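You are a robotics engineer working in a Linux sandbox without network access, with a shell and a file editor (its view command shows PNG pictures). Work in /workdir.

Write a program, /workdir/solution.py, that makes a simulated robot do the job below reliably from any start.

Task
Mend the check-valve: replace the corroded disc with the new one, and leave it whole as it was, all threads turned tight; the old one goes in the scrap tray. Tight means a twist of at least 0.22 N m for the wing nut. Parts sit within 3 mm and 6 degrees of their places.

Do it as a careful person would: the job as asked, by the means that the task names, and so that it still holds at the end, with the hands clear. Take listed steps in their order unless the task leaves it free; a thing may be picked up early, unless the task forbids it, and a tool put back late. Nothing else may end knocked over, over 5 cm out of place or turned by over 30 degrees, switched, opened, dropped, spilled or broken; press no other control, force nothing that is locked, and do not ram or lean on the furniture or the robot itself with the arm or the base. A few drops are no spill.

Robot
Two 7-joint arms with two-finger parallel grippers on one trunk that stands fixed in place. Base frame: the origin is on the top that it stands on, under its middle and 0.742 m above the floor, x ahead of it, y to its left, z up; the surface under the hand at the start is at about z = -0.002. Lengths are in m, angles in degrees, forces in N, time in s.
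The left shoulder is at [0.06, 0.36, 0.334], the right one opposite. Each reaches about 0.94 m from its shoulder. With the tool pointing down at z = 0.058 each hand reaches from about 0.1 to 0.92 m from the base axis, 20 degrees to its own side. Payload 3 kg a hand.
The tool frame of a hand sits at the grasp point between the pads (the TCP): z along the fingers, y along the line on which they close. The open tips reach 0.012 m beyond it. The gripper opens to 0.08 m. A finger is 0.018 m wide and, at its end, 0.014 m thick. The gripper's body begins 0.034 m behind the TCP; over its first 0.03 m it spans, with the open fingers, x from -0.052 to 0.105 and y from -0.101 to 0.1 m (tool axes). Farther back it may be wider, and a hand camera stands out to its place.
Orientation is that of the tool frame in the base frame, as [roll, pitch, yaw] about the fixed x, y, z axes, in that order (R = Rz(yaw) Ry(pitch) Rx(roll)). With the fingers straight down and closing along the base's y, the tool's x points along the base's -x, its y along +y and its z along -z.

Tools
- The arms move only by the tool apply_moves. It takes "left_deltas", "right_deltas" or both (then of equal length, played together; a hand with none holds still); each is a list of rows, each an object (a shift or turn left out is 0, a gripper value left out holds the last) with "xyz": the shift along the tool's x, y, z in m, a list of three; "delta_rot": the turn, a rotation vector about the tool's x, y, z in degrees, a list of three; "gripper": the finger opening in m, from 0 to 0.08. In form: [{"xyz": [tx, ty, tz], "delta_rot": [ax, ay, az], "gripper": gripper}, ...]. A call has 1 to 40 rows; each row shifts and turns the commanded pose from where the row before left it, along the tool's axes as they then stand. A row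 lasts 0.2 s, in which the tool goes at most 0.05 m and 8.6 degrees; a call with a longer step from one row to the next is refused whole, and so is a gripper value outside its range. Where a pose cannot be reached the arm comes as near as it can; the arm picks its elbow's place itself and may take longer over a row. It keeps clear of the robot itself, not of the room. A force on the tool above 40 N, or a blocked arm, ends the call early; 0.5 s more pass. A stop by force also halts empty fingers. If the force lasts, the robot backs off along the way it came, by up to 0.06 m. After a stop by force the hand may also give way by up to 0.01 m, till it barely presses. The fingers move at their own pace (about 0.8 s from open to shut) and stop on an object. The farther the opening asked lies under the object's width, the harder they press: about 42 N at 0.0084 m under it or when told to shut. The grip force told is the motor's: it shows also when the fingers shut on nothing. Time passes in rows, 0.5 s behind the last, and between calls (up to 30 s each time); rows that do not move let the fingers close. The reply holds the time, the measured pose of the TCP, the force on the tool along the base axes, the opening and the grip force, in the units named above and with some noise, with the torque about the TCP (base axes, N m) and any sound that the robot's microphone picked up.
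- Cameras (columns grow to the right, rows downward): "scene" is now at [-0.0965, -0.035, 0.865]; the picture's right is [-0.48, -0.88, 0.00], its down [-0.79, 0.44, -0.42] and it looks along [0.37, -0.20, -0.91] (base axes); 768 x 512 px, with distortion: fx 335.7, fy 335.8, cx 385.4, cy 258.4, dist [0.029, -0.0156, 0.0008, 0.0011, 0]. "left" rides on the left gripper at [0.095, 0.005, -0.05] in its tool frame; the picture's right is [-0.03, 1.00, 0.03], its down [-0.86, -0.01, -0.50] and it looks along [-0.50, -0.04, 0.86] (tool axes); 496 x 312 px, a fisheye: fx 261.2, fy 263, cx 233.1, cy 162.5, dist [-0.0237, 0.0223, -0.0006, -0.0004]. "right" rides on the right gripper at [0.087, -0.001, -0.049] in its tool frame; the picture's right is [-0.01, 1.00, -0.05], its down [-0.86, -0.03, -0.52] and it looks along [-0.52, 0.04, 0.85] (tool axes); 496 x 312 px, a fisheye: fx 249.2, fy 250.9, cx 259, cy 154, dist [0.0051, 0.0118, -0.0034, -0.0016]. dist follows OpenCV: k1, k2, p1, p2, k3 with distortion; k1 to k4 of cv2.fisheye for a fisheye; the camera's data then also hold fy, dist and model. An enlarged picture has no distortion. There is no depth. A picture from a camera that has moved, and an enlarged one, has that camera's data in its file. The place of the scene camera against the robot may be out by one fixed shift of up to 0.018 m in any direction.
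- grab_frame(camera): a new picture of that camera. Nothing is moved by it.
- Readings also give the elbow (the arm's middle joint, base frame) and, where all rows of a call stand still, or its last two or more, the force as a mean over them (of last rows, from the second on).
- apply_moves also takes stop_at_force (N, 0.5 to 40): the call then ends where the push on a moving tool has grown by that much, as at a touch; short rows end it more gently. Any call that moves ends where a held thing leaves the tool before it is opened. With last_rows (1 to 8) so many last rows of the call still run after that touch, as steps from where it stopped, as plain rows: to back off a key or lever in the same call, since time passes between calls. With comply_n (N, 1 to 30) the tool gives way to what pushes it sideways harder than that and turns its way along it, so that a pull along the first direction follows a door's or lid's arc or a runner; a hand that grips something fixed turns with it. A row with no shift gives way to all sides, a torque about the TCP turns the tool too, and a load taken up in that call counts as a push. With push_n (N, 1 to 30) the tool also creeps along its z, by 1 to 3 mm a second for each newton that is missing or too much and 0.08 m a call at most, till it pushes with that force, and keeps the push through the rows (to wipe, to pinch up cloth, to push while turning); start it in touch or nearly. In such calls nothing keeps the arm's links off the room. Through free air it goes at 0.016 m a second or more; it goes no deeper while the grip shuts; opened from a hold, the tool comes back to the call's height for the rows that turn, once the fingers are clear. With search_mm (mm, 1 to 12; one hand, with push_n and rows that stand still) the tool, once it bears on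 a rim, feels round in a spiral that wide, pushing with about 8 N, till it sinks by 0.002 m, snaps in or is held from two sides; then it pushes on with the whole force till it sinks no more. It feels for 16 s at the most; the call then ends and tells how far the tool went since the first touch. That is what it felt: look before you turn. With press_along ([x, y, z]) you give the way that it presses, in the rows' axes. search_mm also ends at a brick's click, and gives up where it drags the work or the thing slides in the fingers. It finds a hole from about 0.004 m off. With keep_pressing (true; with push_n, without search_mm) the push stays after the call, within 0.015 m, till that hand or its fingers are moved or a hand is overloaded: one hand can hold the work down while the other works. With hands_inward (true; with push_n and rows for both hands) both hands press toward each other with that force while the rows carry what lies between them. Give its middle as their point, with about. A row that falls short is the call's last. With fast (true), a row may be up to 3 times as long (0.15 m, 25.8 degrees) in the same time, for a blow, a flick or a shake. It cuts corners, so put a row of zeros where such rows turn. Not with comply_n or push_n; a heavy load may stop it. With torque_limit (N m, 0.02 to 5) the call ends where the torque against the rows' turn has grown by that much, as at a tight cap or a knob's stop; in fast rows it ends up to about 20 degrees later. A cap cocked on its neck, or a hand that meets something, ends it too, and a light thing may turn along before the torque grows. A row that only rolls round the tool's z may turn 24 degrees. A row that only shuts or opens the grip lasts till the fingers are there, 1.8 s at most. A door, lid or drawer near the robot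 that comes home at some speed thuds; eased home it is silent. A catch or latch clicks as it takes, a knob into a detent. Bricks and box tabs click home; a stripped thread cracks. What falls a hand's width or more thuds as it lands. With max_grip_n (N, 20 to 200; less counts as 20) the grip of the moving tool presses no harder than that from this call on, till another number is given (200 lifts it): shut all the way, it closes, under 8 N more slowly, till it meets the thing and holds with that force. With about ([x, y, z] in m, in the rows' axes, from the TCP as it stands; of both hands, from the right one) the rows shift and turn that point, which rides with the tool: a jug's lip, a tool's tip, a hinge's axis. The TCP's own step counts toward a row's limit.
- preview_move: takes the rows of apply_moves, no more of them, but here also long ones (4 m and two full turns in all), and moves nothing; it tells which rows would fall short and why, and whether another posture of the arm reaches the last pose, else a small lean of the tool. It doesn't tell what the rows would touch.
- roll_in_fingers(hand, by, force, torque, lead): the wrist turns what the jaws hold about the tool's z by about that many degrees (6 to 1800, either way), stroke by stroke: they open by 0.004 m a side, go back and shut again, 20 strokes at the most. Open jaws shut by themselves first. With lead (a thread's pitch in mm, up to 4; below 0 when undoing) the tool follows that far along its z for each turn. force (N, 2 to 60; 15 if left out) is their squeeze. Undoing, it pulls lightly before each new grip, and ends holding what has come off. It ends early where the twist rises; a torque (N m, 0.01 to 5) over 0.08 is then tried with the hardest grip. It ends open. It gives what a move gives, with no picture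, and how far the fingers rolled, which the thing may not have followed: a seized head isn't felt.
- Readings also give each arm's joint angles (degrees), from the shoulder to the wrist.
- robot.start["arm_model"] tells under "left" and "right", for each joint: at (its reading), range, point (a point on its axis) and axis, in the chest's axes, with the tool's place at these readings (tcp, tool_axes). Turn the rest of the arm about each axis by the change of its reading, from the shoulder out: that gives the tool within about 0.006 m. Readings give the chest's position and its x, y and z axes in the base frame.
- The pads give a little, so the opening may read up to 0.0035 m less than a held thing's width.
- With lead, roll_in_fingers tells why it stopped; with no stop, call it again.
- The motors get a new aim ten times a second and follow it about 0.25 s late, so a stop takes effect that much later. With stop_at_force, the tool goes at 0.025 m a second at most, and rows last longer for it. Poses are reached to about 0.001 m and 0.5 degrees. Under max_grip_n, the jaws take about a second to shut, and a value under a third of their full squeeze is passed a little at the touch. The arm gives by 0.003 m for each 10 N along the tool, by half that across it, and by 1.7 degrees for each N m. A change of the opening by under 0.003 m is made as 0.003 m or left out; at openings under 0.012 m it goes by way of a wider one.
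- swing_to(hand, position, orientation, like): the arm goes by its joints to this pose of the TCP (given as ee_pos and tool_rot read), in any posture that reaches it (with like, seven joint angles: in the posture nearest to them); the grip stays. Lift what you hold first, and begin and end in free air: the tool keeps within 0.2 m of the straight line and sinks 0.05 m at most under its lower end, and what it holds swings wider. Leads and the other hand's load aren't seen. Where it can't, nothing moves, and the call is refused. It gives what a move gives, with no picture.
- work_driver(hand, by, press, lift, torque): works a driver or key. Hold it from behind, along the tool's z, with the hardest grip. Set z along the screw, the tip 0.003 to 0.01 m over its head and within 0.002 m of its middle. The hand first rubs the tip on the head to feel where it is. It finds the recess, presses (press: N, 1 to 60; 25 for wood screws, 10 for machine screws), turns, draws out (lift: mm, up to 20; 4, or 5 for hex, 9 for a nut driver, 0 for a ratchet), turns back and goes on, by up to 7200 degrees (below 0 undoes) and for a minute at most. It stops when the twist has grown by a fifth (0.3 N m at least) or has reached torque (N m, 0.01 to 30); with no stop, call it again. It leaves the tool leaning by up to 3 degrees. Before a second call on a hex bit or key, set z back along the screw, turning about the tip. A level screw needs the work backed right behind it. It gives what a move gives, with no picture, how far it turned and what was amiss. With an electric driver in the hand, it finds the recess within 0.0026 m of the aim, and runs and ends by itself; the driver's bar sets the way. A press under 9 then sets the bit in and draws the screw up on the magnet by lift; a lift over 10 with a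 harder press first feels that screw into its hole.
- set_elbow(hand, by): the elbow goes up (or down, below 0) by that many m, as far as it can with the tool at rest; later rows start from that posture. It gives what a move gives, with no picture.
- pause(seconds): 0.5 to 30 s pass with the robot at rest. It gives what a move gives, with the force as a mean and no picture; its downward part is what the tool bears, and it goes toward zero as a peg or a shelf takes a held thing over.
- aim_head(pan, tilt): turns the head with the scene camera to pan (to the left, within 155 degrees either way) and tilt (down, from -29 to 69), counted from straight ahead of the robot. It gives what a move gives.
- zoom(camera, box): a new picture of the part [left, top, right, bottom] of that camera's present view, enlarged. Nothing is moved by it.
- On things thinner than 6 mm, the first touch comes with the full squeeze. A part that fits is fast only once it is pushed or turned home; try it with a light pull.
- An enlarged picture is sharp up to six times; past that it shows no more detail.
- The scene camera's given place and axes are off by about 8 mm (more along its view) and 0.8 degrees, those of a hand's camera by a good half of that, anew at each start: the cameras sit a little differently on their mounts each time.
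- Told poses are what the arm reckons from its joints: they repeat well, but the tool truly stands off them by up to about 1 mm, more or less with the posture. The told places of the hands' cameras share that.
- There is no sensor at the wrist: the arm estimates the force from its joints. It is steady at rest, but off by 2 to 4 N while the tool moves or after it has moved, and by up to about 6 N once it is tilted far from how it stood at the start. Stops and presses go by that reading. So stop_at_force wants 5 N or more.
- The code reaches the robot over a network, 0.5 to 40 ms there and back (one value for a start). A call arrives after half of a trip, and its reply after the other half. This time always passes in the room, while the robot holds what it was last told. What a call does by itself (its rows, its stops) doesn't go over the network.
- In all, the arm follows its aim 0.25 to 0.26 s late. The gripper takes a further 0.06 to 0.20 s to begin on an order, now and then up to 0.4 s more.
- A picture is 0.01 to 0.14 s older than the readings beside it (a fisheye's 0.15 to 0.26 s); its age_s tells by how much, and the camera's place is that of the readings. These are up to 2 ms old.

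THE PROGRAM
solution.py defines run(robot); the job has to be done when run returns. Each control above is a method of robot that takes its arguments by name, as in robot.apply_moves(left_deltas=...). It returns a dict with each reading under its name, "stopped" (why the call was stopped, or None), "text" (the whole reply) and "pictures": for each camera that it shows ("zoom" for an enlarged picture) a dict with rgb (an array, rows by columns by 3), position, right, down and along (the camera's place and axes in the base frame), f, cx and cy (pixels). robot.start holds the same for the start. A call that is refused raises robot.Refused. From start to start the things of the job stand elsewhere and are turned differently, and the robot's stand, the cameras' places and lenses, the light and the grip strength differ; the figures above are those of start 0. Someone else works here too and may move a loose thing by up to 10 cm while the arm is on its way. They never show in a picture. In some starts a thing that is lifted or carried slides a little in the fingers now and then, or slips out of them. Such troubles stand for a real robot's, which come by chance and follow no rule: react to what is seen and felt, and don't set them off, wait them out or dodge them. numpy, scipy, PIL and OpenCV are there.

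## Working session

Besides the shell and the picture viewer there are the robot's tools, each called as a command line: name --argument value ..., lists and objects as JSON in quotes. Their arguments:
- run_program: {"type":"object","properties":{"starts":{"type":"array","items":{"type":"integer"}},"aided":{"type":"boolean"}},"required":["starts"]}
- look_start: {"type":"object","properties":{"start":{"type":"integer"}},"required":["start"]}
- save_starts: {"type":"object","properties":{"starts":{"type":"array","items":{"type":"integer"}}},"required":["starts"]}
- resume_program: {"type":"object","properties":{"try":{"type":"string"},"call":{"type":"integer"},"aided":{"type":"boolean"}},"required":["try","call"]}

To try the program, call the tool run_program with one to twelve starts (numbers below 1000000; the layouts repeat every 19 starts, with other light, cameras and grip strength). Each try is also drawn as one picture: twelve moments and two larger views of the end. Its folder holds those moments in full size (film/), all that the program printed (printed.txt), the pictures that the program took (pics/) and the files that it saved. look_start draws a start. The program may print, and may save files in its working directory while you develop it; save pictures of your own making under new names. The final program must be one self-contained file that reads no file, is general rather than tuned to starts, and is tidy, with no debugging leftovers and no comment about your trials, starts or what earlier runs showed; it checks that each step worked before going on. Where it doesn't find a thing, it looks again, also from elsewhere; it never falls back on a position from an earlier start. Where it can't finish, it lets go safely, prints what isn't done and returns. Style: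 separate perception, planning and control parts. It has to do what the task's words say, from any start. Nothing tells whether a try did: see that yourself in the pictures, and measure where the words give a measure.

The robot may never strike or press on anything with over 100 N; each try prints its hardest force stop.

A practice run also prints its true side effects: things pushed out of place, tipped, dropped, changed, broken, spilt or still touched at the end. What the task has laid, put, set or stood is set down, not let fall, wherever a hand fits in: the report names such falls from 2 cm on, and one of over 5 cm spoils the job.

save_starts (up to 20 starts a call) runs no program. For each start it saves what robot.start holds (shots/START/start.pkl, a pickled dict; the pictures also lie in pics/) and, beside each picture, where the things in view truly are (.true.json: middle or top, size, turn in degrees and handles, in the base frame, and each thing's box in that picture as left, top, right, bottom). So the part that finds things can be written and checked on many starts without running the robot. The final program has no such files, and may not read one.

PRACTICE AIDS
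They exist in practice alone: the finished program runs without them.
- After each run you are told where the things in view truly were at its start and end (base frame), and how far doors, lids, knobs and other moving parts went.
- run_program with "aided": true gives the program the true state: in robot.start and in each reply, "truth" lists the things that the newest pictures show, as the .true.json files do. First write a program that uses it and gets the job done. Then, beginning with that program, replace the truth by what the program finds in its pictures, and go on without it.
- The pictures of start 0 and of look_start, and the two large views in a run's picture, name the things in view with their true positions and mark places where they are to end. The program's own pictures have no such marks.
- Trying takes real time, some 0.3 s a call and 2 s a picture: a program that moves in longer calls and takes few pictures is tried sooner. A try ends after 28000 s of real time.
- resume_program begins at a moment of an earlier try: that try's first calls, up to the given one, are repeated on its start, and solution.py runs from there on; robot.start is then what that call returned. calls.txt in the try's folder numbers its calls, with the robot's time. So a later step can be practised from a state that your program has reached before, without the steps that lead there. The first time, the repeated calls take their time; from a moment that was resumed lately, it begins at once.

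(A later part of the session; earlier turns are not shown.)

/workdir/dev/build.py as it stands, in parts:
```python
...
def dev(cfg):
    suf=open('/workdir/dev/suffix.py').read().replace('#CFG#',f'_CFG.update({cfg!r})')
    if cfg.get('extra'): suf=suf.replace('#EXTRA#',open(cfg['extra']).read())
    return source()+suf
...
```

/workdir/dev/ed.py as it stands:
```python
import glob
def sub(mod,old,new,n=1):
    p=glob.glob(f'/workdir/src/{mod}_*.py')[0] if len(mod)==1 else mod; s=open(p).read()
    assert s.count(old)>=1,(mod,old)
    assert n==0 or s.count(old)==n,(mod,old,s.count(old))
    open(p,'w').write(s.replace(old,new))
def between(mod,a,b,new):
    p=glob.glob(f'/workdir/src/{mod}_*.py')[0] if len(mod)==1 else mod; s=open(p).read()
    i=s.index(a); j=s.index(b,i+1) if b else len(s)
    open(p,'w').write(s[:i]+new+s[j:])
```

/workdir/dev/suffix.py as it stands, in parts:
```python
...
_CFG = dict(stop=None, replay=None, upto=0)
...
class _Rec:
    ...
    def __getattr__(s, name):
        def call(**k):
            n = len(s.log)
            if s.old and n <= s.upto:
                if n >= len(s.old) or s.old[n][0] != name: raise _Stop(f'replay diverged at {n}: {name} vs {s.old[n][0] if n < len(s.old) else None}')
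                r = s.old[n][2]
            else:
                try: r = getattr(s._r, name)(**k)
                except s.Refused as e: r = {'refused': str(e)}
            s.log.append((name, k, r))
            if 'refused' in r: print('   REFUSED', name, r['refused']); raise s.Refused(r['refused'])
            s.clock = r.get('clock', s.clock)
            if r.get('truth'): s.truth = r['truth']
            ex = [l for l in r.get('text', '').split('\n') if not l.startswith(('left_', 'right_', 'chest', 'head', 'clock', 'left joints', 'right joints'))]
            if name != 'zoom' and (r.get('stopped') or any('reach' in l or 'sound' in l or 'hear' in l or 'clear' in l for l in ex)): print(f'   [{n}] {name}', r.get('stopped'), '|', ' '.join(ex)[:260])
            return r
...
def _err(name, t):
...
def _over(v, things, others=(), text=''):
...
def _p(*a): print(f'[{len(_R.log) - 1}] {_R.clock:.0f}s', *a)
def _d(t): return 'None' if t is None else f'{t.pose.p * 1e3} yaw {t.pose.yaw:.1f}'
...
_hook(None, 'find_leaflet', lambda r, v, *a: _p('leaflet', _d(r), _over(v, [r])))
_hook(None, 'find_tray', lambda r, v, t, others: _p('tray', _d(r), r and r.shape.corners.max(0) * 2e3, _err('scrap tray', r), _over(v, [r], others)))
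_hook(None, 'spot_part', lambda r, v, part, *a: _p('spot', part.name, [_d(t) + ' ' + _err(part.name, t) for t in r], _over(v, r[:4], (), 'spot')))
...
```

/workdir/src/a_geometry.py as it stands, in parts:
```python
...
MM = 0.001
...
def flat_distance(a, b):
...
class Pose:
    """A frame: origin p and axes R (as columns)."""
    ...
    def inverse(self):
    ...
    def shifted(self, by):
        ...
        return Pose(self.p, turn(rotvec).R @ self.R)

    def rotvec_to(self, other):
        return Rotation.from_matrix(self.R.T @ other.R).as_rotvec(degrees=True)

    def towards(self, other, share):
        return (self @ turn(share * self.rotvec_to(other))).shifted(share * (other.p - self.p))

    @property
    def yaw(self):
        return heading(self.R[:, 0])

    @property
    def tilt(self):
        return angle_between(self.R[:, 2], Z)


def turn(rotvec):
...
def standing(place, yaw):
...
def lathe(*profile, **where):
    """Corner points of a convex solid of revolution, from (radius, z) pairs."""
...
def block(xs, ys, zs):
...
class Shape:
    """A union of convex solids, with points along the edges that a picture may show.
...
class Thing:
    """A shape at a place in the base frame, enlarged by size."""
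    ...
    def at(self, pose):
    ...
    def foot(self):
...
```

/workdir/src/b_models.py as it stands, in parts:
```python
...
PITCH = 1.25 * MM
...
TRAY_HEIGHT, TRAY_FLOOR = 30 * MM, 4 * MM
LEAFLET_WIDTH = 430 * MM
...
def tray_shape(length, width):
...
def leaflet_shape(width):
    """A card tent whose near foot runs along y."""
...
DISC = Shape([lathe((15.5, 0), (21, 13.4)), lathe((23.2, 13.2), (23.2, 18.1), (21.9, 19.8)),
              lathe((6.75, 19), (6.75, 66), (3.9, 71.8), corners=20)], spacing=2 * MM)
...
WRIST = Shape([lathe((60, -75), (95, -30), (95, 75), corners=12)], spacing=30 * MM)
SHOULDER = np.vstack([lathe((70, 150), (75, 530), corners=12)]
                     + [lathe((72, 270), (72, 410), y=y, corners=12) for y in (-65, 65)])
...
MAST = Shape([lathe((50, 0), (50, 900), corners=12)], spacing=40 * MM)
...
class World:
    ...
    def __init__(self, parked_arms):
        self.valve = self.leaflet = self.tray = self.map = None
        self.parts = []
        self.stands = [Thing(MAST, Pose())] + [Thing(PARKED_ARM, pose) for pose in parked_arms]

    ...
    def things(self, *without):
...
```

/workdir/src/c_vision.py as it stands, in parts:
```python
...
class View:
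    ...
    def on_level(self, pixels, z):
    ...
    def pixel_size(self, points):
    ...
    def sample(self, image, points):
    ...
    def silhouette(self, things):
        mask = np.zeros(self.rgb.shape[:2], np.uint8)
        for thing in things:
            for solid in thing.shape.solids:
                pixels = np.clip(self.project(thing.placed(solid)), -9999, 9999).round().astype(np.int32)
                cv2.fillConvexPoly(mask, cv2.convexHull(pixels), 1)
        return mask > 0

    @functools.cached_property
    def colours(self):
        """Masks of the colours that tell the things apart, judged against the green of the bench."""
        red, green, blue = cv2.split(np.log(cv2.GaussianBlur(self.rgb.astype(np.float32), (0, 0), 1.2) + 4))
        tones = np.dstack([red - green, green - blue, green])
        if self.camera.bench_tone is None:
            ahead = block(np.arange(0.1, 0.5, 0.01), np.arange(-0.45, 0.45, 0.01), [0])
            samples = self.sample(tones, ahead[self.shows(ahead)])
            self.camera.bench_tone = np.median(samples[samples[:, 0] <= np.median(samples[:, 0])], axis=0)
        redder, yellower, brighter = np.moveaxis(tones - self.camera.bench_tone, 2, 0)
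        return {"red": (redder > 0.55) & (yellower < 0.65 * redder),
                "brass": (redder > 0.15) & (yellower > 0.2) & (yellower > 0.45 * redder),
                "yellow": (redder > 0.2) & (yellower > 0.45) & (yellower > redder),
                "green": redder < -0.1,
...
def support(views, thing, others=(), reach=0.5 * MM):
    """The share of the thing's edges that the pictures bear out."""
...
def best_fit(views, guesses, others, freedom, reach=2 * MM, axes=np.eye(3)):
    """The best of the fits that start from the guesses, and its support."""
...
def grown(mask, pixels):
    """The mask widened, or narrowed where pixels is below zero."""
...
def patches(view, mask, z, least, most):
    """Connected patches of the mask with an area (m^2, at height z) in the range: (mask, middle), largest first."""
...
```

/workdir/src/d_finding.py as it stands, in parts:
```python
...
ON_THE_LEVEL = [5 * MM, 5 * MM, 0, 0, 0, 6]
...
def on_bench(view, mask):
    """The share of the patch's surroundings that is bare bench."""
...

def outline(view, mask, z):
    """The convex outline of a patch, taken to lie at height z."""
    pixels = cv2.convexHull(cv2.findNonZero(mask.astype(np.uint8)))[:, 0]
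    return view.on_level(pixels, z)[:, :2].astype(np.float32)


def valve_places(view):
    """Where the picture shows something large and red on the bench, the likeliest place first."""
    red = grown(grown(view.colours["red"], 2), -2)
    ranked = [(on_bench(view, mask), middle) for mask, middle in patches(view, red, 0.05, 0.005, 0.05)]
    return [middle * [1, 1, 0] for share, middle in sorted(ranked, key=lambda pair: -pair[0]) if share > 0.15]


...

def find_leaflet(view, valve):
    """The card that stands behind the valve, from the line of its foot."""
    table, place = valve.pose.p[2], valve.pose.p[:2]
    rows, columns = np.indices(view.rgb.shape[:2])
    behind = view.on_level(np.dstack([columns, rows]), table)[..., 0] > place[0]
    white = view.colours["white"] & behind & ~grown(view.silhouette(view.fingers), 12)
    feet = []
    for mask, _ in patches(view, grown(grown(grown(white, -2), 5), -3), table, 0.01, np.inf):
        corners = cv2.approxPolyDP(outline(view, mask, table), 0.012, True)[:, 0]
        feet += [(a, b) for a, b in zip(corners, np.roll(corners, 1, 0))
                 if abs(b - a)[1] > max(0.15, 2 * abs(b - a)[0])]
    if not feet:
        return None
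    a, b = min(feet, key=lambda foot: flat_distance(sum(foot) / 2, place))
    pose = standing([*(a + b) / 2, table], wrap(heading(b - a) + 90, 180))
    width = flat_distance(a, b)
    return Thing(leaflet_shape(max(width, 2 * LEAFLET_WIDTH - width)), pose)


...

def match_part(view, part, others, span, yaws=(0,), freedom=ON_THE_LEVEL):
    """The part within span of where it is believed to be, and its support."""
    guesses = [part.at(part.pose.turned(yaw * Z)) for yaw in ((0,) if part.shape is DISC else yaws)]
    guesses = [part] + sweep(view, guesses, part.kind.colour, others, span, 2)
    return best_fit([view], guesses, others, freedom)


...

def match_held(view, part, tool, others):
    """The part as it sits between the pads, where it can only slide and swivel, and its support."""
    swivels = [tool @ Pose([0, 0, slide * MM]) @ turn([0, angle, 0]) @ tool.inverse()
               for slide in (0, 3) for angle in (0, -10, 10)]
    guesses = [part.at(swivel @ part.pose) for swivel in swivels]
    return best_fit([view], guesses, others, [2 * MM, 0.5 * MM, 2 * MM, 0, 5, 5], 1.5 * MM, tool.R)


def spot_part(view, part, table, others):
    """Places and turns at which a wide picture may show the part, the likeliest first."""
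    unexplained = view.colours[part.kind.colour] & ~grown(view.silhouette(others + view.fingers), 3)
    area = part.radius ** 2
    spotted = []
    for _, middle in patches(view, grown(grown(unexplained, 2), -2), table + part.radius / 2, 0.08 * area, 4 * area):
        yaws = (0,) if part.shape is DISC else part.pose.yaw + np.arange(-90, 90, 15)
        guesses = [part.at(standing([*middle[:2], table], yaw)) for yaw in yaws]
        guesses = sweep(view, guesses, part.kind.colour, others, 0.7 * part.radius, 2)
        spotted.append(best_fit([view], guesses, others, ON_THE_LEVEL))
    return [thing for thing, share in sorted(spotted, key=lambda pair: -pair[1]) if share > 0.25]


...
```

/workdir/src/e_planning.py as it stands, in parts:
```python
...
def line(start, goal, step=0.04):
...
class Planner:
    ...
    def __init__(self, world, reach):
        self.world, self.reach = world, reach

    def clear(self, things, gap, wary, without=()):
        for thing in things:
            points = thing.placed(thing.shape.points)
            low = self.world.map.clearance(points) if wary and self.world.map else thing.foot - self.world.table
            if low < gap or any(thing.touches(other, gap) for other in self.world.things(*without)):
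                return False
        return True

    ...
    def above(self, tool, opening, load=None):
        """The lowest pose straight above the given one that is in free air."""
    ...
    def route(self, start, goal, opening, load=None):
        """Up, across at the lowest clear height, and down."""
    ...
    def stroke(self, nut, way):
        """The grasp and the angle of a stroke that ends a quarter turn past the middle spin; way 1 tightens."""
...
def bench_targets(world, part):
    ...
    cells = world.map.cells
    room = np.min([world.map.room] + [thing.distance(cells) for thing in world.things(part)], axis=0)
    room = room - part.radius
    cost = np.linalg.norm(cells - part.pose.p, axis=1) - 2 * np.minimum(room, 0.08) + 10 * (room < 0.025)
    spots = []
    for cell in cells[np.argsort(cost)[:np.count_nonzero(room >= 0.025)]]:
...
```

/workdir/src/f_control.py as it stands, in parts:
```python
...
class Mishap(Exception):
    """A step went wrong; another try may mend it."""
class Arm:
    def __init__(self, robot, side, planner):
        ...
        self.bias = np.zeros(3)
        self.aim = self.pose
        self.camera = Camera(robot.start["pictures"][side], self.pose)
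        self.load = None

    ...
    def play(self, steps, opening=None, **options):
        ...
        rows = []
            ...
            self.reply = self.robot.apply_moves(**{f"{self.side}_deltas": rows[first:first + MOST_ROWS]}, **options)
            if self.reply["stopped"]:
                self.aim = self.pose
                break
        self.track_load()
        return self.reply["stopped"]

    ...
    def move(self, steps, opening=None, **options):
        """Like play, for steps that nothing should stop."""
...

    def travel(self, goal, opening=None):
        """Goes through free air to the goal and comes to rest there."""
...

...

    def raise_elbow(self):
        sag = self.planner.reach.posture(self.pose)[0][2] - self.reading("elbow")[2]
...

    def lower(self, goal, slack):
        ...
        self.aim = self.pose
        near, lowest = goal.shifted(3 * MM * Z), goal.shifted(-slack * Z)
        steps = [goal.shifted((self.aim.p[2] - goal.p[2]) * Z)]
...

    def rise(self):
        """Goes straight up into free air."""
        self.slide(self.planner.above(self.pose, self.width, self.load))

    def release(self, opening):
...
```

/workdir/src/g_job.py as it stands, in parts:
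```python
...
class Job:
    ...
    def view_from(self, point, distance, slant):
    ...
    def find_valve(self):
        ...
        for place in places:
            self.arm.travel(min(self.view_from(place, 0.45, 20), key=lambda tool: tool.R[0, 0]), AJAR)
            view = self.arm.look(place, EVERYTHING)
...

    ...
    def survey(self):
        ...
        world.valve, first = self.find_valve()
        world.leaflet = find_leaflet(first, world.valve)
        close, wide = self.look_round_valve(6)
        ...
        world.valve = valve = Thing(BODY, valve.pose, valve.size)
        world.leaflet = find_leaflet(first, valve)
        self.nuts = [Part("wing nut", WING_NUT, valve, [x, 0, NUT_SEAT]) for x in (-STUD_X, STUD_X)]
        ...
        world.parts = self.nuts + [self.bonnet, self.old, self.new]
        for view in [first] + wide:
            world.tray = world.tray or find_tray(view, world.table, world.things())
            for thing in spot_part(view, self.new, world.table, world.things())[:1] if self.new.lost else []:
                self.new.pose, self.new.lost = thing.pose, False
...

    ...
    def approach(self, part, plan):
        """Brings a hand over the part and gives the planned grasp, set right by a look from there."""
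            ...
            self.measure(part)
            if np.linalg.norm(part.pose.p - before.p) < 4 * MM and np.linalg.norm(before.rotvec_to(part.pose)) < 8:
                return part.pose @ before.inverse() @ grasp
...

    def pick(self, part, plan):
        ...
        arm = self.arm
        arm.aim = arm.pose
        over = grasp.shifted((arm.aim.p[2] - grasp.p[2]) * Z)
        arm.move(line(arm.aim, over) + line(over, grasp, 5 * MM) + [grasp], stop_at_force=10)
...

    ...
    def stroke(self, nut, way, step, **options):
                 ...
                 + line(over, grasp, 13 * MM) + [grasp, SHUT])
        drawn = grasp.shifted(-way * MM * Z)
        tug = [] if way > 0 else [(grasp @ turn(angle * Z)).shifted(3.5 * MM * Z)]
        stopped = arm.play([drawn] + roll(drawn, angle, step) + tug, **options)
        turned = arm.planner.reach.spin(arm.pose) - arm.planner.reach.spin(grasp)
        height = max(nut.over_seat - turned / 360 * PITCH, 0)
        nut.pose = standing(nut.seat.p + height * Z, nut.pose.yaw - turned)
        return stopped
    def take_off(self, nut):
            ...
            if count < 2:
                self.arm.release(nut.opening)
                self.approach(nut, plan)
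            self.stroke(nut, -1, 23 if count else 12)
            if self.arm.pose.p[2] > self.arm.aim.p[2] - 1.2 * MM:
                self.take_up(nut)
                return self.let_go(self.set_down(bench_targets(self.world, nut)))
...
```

View /workdir/pics/v.png

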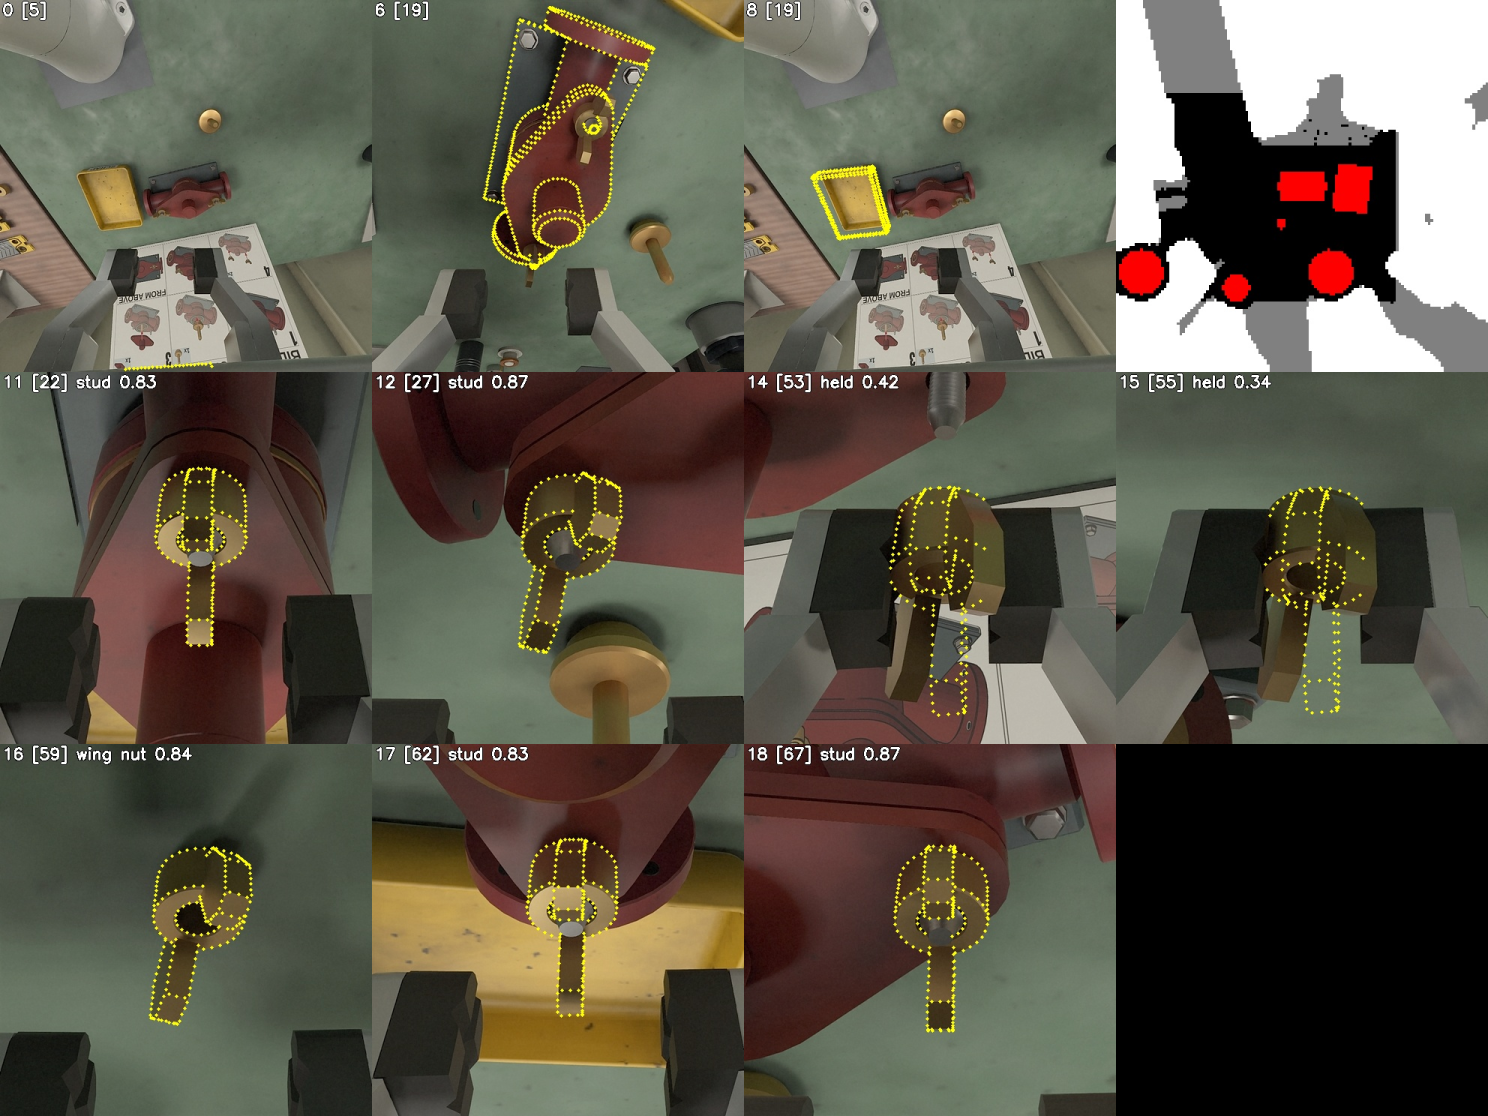

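```bash
cd /workdir/dev && python3 - <<'EOF'
from ed import *
between('d','def outline(','def valve_places','')
between('d','def find_leaflet','def match_part','''def find_leaflet(views, valve):
    """The card that stands behind the valve, from the straight line along which its white meets the bench."""
    place, borders = valve.pose.p, []
    for view in views:
        border = grown(grown(view.colours["white"], -1), 3) & grown(grown(view.colours["bench"], -4), 6)
        borders.append(view.on_level(np.argwhere(border & ~view.finger_mask)[:, ::-1], place[2]) - place)
    points = np.unique((np.vstack(borders) / (4 * MM)).round(), axis=0) * 4 * MM
    points = points[np.linalg.norm(points, axis=1) < 0.45]
    feet = []
    for yaw, distance in itertools.product(range(-40, 41), np.arange(0.06, 0.3, 4 * MM)):
        across, along, _ = (points @ turn(yaw * Z).R).T
        marks = np.unique(along[np.abs(across - distance) < 4 * MM].round(2))
        marks = max(np.split(marks, np.flatnonzero(np.diff(marks) > 0.1) + 1), key=len)
        feet.append((marks, yaw, distance))
    marks, yaw, distance = max(feet, key=lambda foot: len(foot[0]))
    if len(marks) < 12:
        return None
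    pose = standing(place, yaw) @ Pose([distance, (marks[0] + marks[-1]) / 2, 0])
    return Thing(leaflet_shape(max(np.ptp(marks), 2 * LEAFLET_WIDTH - np.ptp(marks))), pose)


def find_tray(view, table, others):
    """The yellow tray, as what its outline covers both on the bench and at its rim's height, and its support."""
    trays = []
    thinnest = 0.027 / view.pixel_size(view.on_level(view.size / 2, table))
    yellow = grown(grown(grown(view.colours["yellow"], 2), -thinnest - 3), thinnest)
    for mask, middle in patches(view, yellow, table + TRAY_HEIGHT, 0.007, 0.04):
        outline = cv2.convexHull(cv2.findNonZero(mask.astype(np.uint8)))
        filled = cv2.fillConvexPoly(np.zeros(mask.shape, np.uint8), outline, 1) > 0
        rim = middle + block(*[np.arange(-0.14, 0.14, 2 * MM)] * 2, [0])
        rim = rim[view.sample(filled, rim) & view.sample(filled, rim - TRAY_HEIGHT * Z)]
        centre, sides, yaw = cv2.minAreaRect(rim[:, :2].astype(np.float32))
        if 0.09 < min(sides) and max(sides) < 0.2 and on_bench(view, mask) > 0.2:
            trays.append(Thing(tray_shape(*sides), standing([*centre, table], yaw)))
    return best_fit([view], trays, others, ON_THE_LEVEL)


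''')
sub('c','''    @functools.cached_property
    def colours''','''    @functools.cached_property
    def finger_mask(self):
        return grown(self.silhouette(self.fingers), 0.03 * self.f)

    @functools.cached_property
    def colours''')
sub('d','grown(view.silhouette(view.fingers), 12)','view.finger_mask')
sub('d','~grown(view.silhouette(others + view.fingers), 3)','~grown(view.silhouette(others), 3) & ~view.finger_mask')
between('d','def match_held','def spot_part','''def match_held(view, part, tool, others):
    """The part as it sits between the pads, where it can only slide, swivel and spin, and its support."""
    spins = [0] if part.shape is DISC else range(-30, 31, 6)
    guesses = [part.at(tool @ Pose(slide * MM * Z) @ turn(swivel * Y) @ tool.inverse() @ part.pose @ turn(spin * Z))
               for slide in (-2, 0, 2, 4, 6) for swivel in (-10, 0, 10) for spin in spins]
    guesses.sort(key=lambda guess: -support([view], guess, others, 1 * MM))
    return best_fit([view], [part] + guesses[:4], others, [2 * MM, 0.5 * MM, 2 * MM, 0, 5, 5], 1.5 * MM, tool.R)


''')
sub('g','find_leaflet(first, world.valve)','find_leaflet([first], world.valve)')
sub('g','find_leaflet(first, valve)','find_leaflet([first] + wide, valve)')
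sub('g','''        for view in [first] + wide:
            world.tray = world.tray or find_tray(view, world.table, world.things())
''','''        trays = [find_tray(view, world.table, world.things()) for view in [first] + wide]
        world.tray = max(trays, key=lambda pair: pair[1])[0]
        for view in [first] + wide:
''')
sub('g','min(self.view_from(place, 0.45, 20), key=lambda tool: tool.R[0, 0])','max(self.view_from(place, 0.45, 20), key=lambda tool: tool.R[1, 0])')
sub('f','''            if self.reply["stopped"]:
                self.aim = self.pose
                break
''','''            if self.reply["stopped"]:
                self.aim = self.pose
                break
''')
between('f','    def travel(','    def raise_elbow','''    def arrive(self, steps, opening=None, **options):
        """Runs steps that end in free air, comes to rest there, and checks that the arm has kept up."""
        goal = steps[-1]
        self.move(steps + [goal] * 2, opening, **options)
        shift, angle = np.linalg.norm(self.pose.p - goal.p), np.linalg.norm(self.pose.rotvec_to(goal))
        if shift > 1.5 * MM or angle > 1:
            self.aim = self.pose
        if shift > 8 * MM or angle > 4:
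            raise Mishap(f"the {self.side} arm fell short of its goal")

    def travel(self, goal, opening=None):
        self.raise_elbow()
        self.arrive(self.planner.route(self.aim, goal, max(self.width, opening or 0), self.load), opening)

''')
sub('f','''        self.aim = self.pose
        near, lowest''','''        near, lowest''')
sub('f','self.slide(self.planner.above(self.pose, self.width, self.load))','self.arrive(line(self.aim, self.planner.above(self.aim, self.width, self.load), 10 * MM))')
sub('g','''        arm.aim = arm.pose
        over =''','''        over =''')
sub('g','''        drawn = grasp.shifted(-way * MM * Z)
        tug = [] if way > 0 else [(grasp @ turn(angle * Z)).shifted(3.5 * MM * Z)]
''','''        hold, level = arm.pose.inverse() @ nut.pose, arm.pose.p[2]
        drawn = grasp.shifted(-way * MM * Z)
        tug = [] if way > 0 else [(grasp @ turn(angle * Z)).shifted(4.5 * MM * Z)]
''')
sub('g','''        height = max(nut.over_seat - turned / 360 * PITCH, 0)
''','''        if arm.pose.p[2] > level + 2.2 * MM:
            nut.pose = arm.pose @ hold
            return "free"
        height = max(nut.over_seat - turned / 360 * PITCH, 0)
''')
sub('g','''            self.stroke(nut, -1, 23 if count else 12)
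            if self.arm.pose.p[2] > self.arm.aim.p[2] - 1.2 * MM:
''','''            if self.stroke(nut, -1, 23 if count else 12) == "free":
''')
sub('g','''                self.arm.release(nut.opening)
                self.approach(nut, plan)
''','''                if count:
                    self.arm.release(nut.opening)
                self.approach(nut, plan)
''')
sub('g','np.linalg.norm(before.rotvec_to(part.pose)) < 8','(part.over_seat < 15 * MM or np.linalg.norm(before.rotvec_to(part.pose)) < 8)')
sub('/workdir/dev/suffix.py',"r.get('stopped'), '|', ' '.join(ex)[:260])","' '.join(ex).replace('; the commanded pose', ';')[:200])")
EOF
cd .. && python3 dev/replay.py 014 stop=survey | cut -c1-200; python3 dev/build.py
```

```text
[0] 0s == survey  left
[3] 10s MISHAP the left arm fell short of its goal
Traceback (most recent call last):
  File "/tmp/sol_dev.py", line 1409, in run
    try: _real_run(_R)
         ~~~~~~~~~^^^^
  File "/tmp/sol_dev.py", line 1320, in run
    Job(robot).mend()
    ~~~~~~~~~~~~~~~^^
  File "/tmp/sol_dev.py", line 1305, in mend
    self.survey()
    ~~~~~~~~~~~^^
  File "/tmp/sol_dev.py", line 1374, in g
    r = f(*a, **k)
  File "/tmp/sol_dev.py", line 1374, in g
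    r = f(*a, **k)
  File "/tmp/sol_dev.py", line 1125, in survey
    world.valve, first = self.find_valve()
                         ~~~~~~~~~~~~~~~^^
  File "/tmp/sol_dev.py", line 1101, in find_valve
    self.arm.travel(max(self.view_from(place, 0.45, 20), key=lambda tool: tool.R[1, 0]), AJAR)
    ~~~~~~~~~~~~~~~^^^^^^^^^^^^^^^^^^^^^^^^^^^^^^^^^^^^^^^^^^^^^^^^^^^^^^^^^^^^^^^^^^^^^^^^^^^
  File "/tmp/sol_dev.py", line 1020, in travel
    self.arrive(self.planner.route(self.aim, goal, max(self.width, opening or 0), self.load), opening)
    ~~~~~~~~~~~^^^^^^^^^^^^^^^^^^^^^^^^^^^^^^^^^^^^^^^^^^^^^^^^^^^^^^^^^^^^^^^^^^^^^^^^^^^^^^^^^^^^^^^
  File "/tmp/sol_dev.py", line 1016, in arrive
    raise Mishap(f"the {self.side} arm fell short of its goal")
sol_dev.Mishap: the left arm fell short of its goal

calls 4 clock 10 real 0 cpu 0
1321 lines
```

run_program --starts '[4]' --aided true

```text
start 4: the program ran to its end; ended at 9 s after 5 calls; force stops 0; side effects: none; picture: runs/015_start4/film.png
truly, at the start (base frame, m): new disc middle [0.351, -0.175, 0.027], turned 66.0 degrees; valve bonnet middle [0.361, -0.35, 0.081], turned -95.0 degrees; wing nut middle [0.365, -0.295, 0.082], turned 137.0 degrees; wing nut middle [0.356, -0.405, 0.081], turned -95.0 degrees; scrap tray top [0.384, -0.57, -0.004], turned -97.0 degrees; valve leaflet middle [0.613, -0.326, 0.129], turned -95.0 degrees; scrap tray middle [0.384, -0.57, 0.008], turned -97.0 degrees; clamping nut middle [0.274, -0.753, 0.0], turned -122.0 degrees
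truly, at the end (base frame, m): new disc middle [0.351, -0.175, 0.027], turned 66.0 degrees; valve bonnet middle [0.361, -0.35, 0.081], turned -95.0 degrees; wing nut middle [0.365, -0.295, 0.082], turned 137.0 degrees; wing nut middle [0.356, -0.405, 0.081], turned -95.0 degrees; scrap tray top [0.384, -0.57, -0.004], turned -97.0 degrees; valve leaflet middle [0.613, -0.326, 0.129], turned -95.0 degrees
[0] 0s == survey  left
Traceback (most recent call last):
  File "solution.py", line 1409, in run
    try: _real_run(_R)
         ~~~~~~~~~^^^^
  File "solution.py", line 1320, in run
    Job(robot).mend()
    ~~~~~~~~~~~~~~~^^
  File "solution.py", line 1305, in mend
    self.survey()
    ~~~~~~~~~~~^^
  File "solution.py", line 1374, in g
    r = f(*a, **k)
  File "solution.py", line 1126, in survey
    world.leaflet = find_leaflet([first], world.valve)
                    ~~~~~~~~~~~~^^^^^^^^^^^^^^^^^^^^^^
  File "solution.py", line 1375, in g
    if after: after(r, *a, **k)
              ~~~~~^^^^^^^^^^^^
  File "solution.py", line 1388, in <lambda>
    _hook(None, 'find_leaflet', lambda r, v, *a: _p('leaflet', _d(r), _over(v, [r])))
                                                                      ~~~~~^^^^^^^^
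  File "solution.py", line 1360, in _over
    im = np.ascontiguousarray((255 * (v.rgb[:, :, ::-1] / 255.) ** 0.7).astype(np.uint8))
                                      ^^^^^
AttributeError: 'list' object has no attribute 'rgb'

calls 6 clock 9 real 7 cpu 0
```

```bash
cd /workdir/dev && python3 - <<'EOF'
from ed import *
S='/workdir/dev/suffix.py'
sub(S,"_p('leaflet', _d(r), _over(v, [r]))","_p('leaflet', _d(r), r and r.shape.corners.max(0)[1] * 2, _err('valve leaflet', r), _over(v[0], [r]))")
sub(S,"_p('tray', _d(r), r and r.shape.corners.max(0) * 2e3, _err('scrap tray', r), _over(v, [r], others))","_p('tray', _d(r[0]), r[0] and r[0].shape.corners.max(0) * 2e3, f'sup {r[1]:.2f}', _err('scrap tray', r[0]), _over(v, [r[0]], others))")
sub(S,"        if after: after(r, *a, **k)\n","        try:\n            if after: after(r, *a, **k)\n        except Exception as e: print('hook', name, repr(e))\n")
sub(S,"#EXTRA#","if _CFG.get('loose'): Arm.arrive = lambda s, steps, opening=None, **o: s.move(steps + [steps[-1]] * 2, opening, **o)\n#EXTRA#")
EOF
cd .. && python3 dev/replay.py 014 stop=survey loose=1| cut -c1-200; python3 dev/build.py
```

```text
[0] 0s == survey  left
[5] 10s leaflet [ 537.8 -241.4    7.3] yaw -1.0 0.52 err [ 4.7 47.8 18.3] yaw -90.0 tilt 0.0/0 #0
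[19] 34s calib [ 385.6 -250.3   -0.5] yaw -89.8 size 0.9999 cam [-1.2  1.1  9.1] [ 0.2 -0.   0.5] ['0.81#1', '0.62#2', '0.76#3', '0.62#4', '0.80#5', '0.48#6']
[19] 34s leaflet [ 544.8 -298.    -0.5] yaw -1.0 0.45 err [11.7 -8.8 10.5] yaw -90.0 tilt 0.0/0 #7
[19] 34s tray [ 366.7 -427.    -0.5] yaw 82.7 [106.4 149.8  60. ] sup 0.41 err [ 1.7 -0.   0.5] yaw -1.3 tilt 0.0/0 #8
[19] 34s tray None None sup 0.00  #9
[19] 34s tray None None sup 0.00  #10
[19] 34s spot new disc ['[ 243.9 -170.1   -0.5] yaw -2.1 err [-0.1  0.9  0.4] yaw -79.1 tilt 0.0/0', '[ 377.5 -722.6   -0.5] yaw -0.2 err [ 133.5 -551.6    0.4] yaw -77.2 tilt 0.0/0', '[ 430.4 -724.2 
stop: asked
calls 20 clock 34 real 3 cpu 3
1321 lines
```

run_program --starts '[4]' --aided true

```text
start 4: the program ran to its end; ended at 132 s after 50 calls; force stops 0; side effects: none; picture: runs/016_start4/film.png
truly, at the start (base frame, m): new disc middle [0.351, -0.175, 0.027], turned 66.0 degrees; valve bonnet middle [0.361, -0.35, 0.081], turned -95.0 degrees; wing nut middle [0.365, -0.295, 0.082], turned 137.0 degrees; wing nut middle [0.356, -0.405, 0.081], turned -95.0 degrees; scrap tray top [0.384, -0.57, -0.004], turned -97.0 degrees; valve leaflet middle [0.613, -0.326, 0.129], turned -95.0 degrees; scrap tray middle [0.384, -0.57, 0.008], turned -97.0 degrees; clamping nut middle [0.274, -0.753, 0.0], turned -122.0 degrees
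truly, at the end (base frame, m): new disc middle [0.351, -0.175, 0.027], turned 66.0 degrees; valve bonnet middle [0.361, -0.35, 0.081], turned -95.0 degrees; wing nut middle [0.221, -0.272, 0.003], turned -22.0 degrees; scrap tray middle [0.384, -0.57, 0.008], turned -97.0 degrees; valve leaflet middle [0.613, -0.326, 0.129], turned -95.0 degrees
 1.83) yaw 75 dyaw 0 sup 0.86 err [ 0.2 -0.5  0.6] yaw 0.3 tilt 0.0/0 #14
[28] 65s stroke -1 dz -3.8 h 1.7 w 15.1 F [-1.3  3.7 -5.3] T 0.02 elbow 0.483 err [ 0.3 -0.3  1.2] yaw 1.1 tilt 0.0/0
[30] 73s stroke -1 dz -4.1 h 2.3 w 15.1 F [-2.   1.1 -5.3] T 0.13 elbow 0.4831 err [ 0.3 -0.3  0.8] yaw 1.1 tilt 0.0/0
[32] 81s stroke -1 dz -4.0 h 3.0 w 15.1 F [-2.6  1.5 -8.4] T -0.04 elbow 0.4839 err [ 0.3 -0.3  0.4] yaw 0.9 tilt 0.0/0
[34] 89s stroke -1 dz -3.5 h 3.6 w 15.1 F [-3.   0.2 -7.5] T 0.02 elbow 0.4841 err [ 0.3 -0.3  1.1] yaw 1.9 tilt 0.0/0
[36] 97s stroke -1 dz -4.7 h 4.2 w 15.1 F [-2.9  0.7 -7.7] T -0.01 elbow 0.4838 err [ 0.3 -0.3  0.7] yaw 1.9 tilt 0.0/0
[38] 105s stroke -1 dz -4.5 h 4.8 w 15.1 F [-3.8  1.7 -4.8] T -0.06 elbow 0.4841 err [ 0.3 -0.3  1.3] yaw 2.1 tilt 0.0/0
[40] 112s stroke -1 dz -4.1 h 5.5 w 15.1 F [-0.8 -2.9 -4.6] T 0.08 elbow 0.4852 err [ 0.3 -0.3  1. ] yaw 2.5 tilt 0.0/0
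[42] 120s stroke -1 dz -0.2 h 10.5 w 15.1 F [0.6 0.5 0.7] T -0.04 elbow 0.4869 err [-0.2  0.   1. ] yaw 2.2 tilt 0.4/0
[44] 121s held wing nut shift [-0.7 -0.1  0.3] turn [-0.   0.3  2.1] sup 0.84 err [ 0.4 -0.1  0.8] yaw 0.0 tilt 0.1/0 | assumed err [-0.2  0.2  1.2] yaw 2.1 tilt 0.3/0 #15
[46] 125s held wing nut shift [-1.2 -0.1  0.2] turn [0.  0.2 2.1] sup 0.84 err [ 0.6 -0.7  0.8] yaw 0.1 tilt 0.3/0 | assumed err [-0.5 -0.2  1. ] yaw 2.2 tilt 0.2/0 #16
   [47] apply_moves stopped in row 16 (left hand): the force on the tool changed by as much as was asked; now lies on the row's line, as far along as the tool got
[47] 129s lowered, left 0.1 F [-1.7 -0.1  1.8]
[50] 132s match wing nut [ 221.2 -271.7   -7.5] yaw -21.9 sup 0.86 err [0.2 0.3 0.6] yaw 0.1 tilt 0.0/0 #17
[50] 132s == take_off wing nut left
[50] 132s MISHAP neither hand has room or reach for it
Traceback (most recent call last):
  File "solution.py", line 1412, in run
    try: _real_run(_R)
         ~~~~~~~~~^^^^
  File "solution.py", line 1320, in run
    Job(robot).mend()
    ~~~~~~~~~~~~~~~^^
  File "solution.py", line 1307, in mend
    self.take_off(nut)
    ~~~~~~~~~~~~~^^^^^
  File "solution.py", line 1374, in g
    r = f(*a, **k)
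  File "solution.py", line 1272, in take_off
    self.approach(nut, plan)
    ~~~~~~~~~~~~~^^^^^^^^^^^
  File "solution.py", line 1193, in approach
    grasp = self.choose(plan)
  File "solution.py", line 1188, in choose
    raise Mishap("neither hand has room or reach for it")
<run_path>.Mishap: neither hand has room or reach for it

calls 51 clock 132 real 121 cpu 5
```

```bash
cd /workdir/dev && head -12 ../runs/016_start4/printed.txt | cut -c1-220; python3 - <<'EOF'
from ed import *
between('b','SHOULDER = np','MAST =','''SHOULDER = Shape([np.vstack([lathe((70, 150), (75, 530), corners=12)]
                            + [lathe((72, 270), (72, 410), y=y, corners=12) for y in (-65, 65)])], spacing=40 * MM)
ARM_BASE = Shape([lathe((85, 0), (85, 700), corners=12)], spacing=40 * MM)
''')
between('b','        self.stands =','    @property\n    def table','''        self.stands = [Thing(MAST, Pose())] + [Thing(shape, pose) for pose in parked_arms
                                               for shape in (ARM_BASE, SHOULDER)]

''')
sub('e','''        self.world, self.reach = world, reach
''','''        self.world, self.reach = world, reach
        self.own = [t for t in world.stands if t.shape is SHOULDER and flat_distance(t.pose.p, reach.shoulder) < 0.1]
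''')
sub('e','self.world.things(*without)','self.world.things(*without, *self.own)')
between('e','    room = np.min([world.map.room]','    spots = []','''    room = np.min([world.map.room] + [thing.distance(cells) for thing in world.things(part)], axis=0) - part.radius
    headroom = np.min([thing.distance(cells) for thing in world.things() if thing.radius > 0.2], axis=0)
    cost = np.linalg.norm(cells - part.pose.p, axis=1) + 10 * (room < 0.025)
    cost -= 2 * (np.minimum(room, 0.07) + np.minimum(headroom, 0.18))
''')
EOF
cd .. && python3 dev/build.py replay=/workdir/runs/016_start4/log.pkl upto=44
```

```text
[0] 0s == survey  left
[5] 9s leaflet [ 521.2 -293.3  -13.9] yaw -6.0 0.44999999999999996 err [ 7.6 22.3 -2.9] yaw 89.0 tilt 0.0/0 #0
[19] 35s calib [ 361.  -350.2   -7.5] yaw -94.4 size 0.9778 cam [-3.2  2.8  2.8] [ 0.2 -0.2  0.4] ['0.70#1', '0.74#2', '0.54#3', '0.59#4', '0.59#5', '0.73#6']
[19] 35s leaflet [ 517.9 -311.4   -7.5] yaw -6.0 0.47 err [4.4 4.2 3.5] yaw 89.0 tilt 0.0/0 #7
[19] 35s tray [ 381.2 -568.5   -7.5] yaw 84.8 [118.4 148.9  60. ] sup 0.57 err [-2.8  1.5 -0.5] yaw 1.8 tilt 0.0/0 #8
[19] 35s tray None None sup 0.00  #9
[19] 35s tray None None sup 0.00  #10
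[19] 35s spot new disc ['[ 350.8 -174.7   -7.5] yaw 1.1 err [-0.2  0.3  0.6] yaw -64.9 tilt 0.0/0', '[   96.2 -1284.5    -7.5] yaw -0.5 err [ -254.8 -1109.5     0.6] yaw -66.5 tilt 0.0/0', '[  196.  -1169.6    -7.5] yaw 
[19] 35s == take_off wing nut left
[21] 42s stud h 1.13 (was 0.00) yaw 52 dyaw 52 sup 0.89 err [ 0.3 -0.3  1.6] yaw 0.4 tilt 0.0/0 #13
[23] 51s stroke -1 dz -3.8 h 1.8 w 15.1 F [-2.5  0.3 -6.7] T 0.08 elbow 0.4831 err [ 0.3 -0.3  1.3] yaw 0.0 tilt 0.0/0
[26] 60s stud h 1.09 (was 1.83) yaw 75 dyaw 0 sup 0.86 err [ 0.2 -0.5  0.6] yaw 0.3 tilt 0.0/0 #14
1324 lines
```

resume_program --try "016_start4" --call 44 --aided true

```text
start 4: the program ran to its end; ended at 451 s after 132 calls; force stops 0; side effects: none; picture: runs/017_start4/film.png
truly, at the start (base frame, m): new disc middle [0.351, -0.175, 0.027], turned 66.0 degrees; valve bonnet middle [0.361, -0.35, 0.081], turned -95.0 degrees; wing nut middle [0.365, -0.295, 0.082], turned 137.0 degrees; wing nut middle [0.356, -0.405, 0.081], turned -95.0 degrees; scrap tray top [0.384, -0.57, -0.004], turned -97.0 degrees; valve leaflet middle [0.613, -0.326, 0.129], turned -95.0 degrees; scrap tray middle [0.384, -0.57, 0.008], turned -97.0 degrees; clamping nut middle [0.274, -0.753, 0.0], turned -122.0 degrees
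truly, at the end (base frame, m): new disc middle [0.361, -0.351, 0.053], turned 68.0 degrees; valve bonnet middle [0.36, -0.35, 0.08], turned -94.0 degrees; wing nut middle [0.365, -0.295, 0.082], turned 160.0 degrees; wing nut middle [0.291, -0.08, 0.003], turned -5.0 degrees; valve leaflet middle [0.613, -0.326, 0.129], turned -95.0 degrees; scrap tray middle [0.384, -0.57, 0.008], turned -97.0 degrees
5] 383s held wing nut shift [-0.3 -0.1 -0.1] turn [ 0.   0.1 -0.2] sup 0.79 err [-0.5  0.1  0.4] yaw 0.4 tilt 0.1/0 | assumed err [-0.3 -0.1  0.3] yaw 0.3 tilt 0.0/0 #45
[157] 392s held wing nut shift [-0.6  0.1  0.4] turn [-0.  -0.1 -0.1] sup 0.85 err [1.2 0.  0.8] yaw 0.5 tilt 0.3/0 | assumed err [ 0.8 -0.4  1.3] yaw 0.4 tilt 0.3/0 #46
   [158] apply_moves stopped in row 16 (left hand): the force on the tool changed by as much as was asked; now lies on the row's line, as far along as the tool got
[158] 396s lowered, left -2.1 F [-1.3  1.7  2. ]
[161] 408s stroke 1 dz 0.9 h 4.5 w 15.1 F [-1.2  1.2  3.2] T 0.05 elbow 0.4789 err [ 0.3 -0.3  1. ] yaw -0.1 tilt 0.0/0
[163] 414s stroke 1 dz 0.3 h 3.8 w 15.1 F [ 2.5 -1.4  0.6] T -0.03 elbow 0.476 err [ 0.3 -0.3  1.3] yaw 0.6 tilt 0.0/0
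[165] 421s stroke 1 dz 0.8 h 3.2 w 15.1 F [-0.6  2.4  3.9] T 0.07 elbow 0.476 err [ 0.3 -0.3  0.7] yaw -0.1 tilt 0.0/0
[167] 428s stroke 1 dz 0.8 h 2.6 w 15.1 F [-1.3  1.   4.5] T 0.15 elbow 0.4741 err [ 0.3 -0.3  1.1] yaw 0.7 tilt 0.0/0
[169] 434s stroke 1 dz 0.6 h 2.0 w 15.1 F [-0.2  0.8  2.9] T 0.0 elbow 0.4731 err [ 0.3 -0.3  0.5] yaw -0.4 tilt 0.0/0
[171] 441s stroke 1 dz 0.9 h 1.3 w 15.1 F [-2.   1.6  1.9] T -0.09 elbow 0.471 err [ 0.3 -0.3  0.8] yaw -0.4 tilt 0.0/0
[173] 448s stroke 1 dz 0.1 h 0.7 w 15.1 F [-2.4  0.3  1. ] T 0.0 elbow 0.47 err [ 0.3 -0.3  1.2] yaw 0.0 tilt 0.0/0
[176] 451s stud h 0.40 (was 0.71) yaw 75 dyaw 1 sup 0.88 err [ 0.2 -0.4  0.9] yaw 0.8 tilt 0.0/0 #47
[176] 451s == put_on wing nut left
[176] 451s MISHAP neither hand has room or reach for it
Traceback (most recent call last):
  File "solution.py", line 1415, in run
    try: _real_run(_R)
         ~~~~~~~~~^^^^
  File "solution.py", line 1323, in run
    Job(robot).mend()
    ~~~~~~~~~~~~~~~^^
  File "solution.py", line 1316, in mend
    self.put_on(nut)
    ~~~~~~~~~~~^^^^^
  File "solution.py", line 1377, in g
    r = f(*a, **k)
  File "solution.py", line 1282, in put_on
    self.pick(nut, lambda planner, leeway: planner.transfer(nut, seat_targets(nut), leeway))
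    ~~~~~~~~~^^^^^^^^^^^^^^^^^^^^^^^^^^^^^^^^^^^^^^^^^^^^^^^^^^^^^^^^^^^^^^^^^^^^^^^^^^^^^^^
  File "solution.py", line 1205, in pick
    grasp = self.approach(part, plan)
  File "solution.py", line 1196, in approach
    grasp = self.choose(plan)
  File "solution.py", line 1191, in choose
    raise Mishap("neither hand has room or reach for it")
<run_path>.Mishap: neither hand has room or reach for it

calls 177 clock 451 real 296 cpu 13
```

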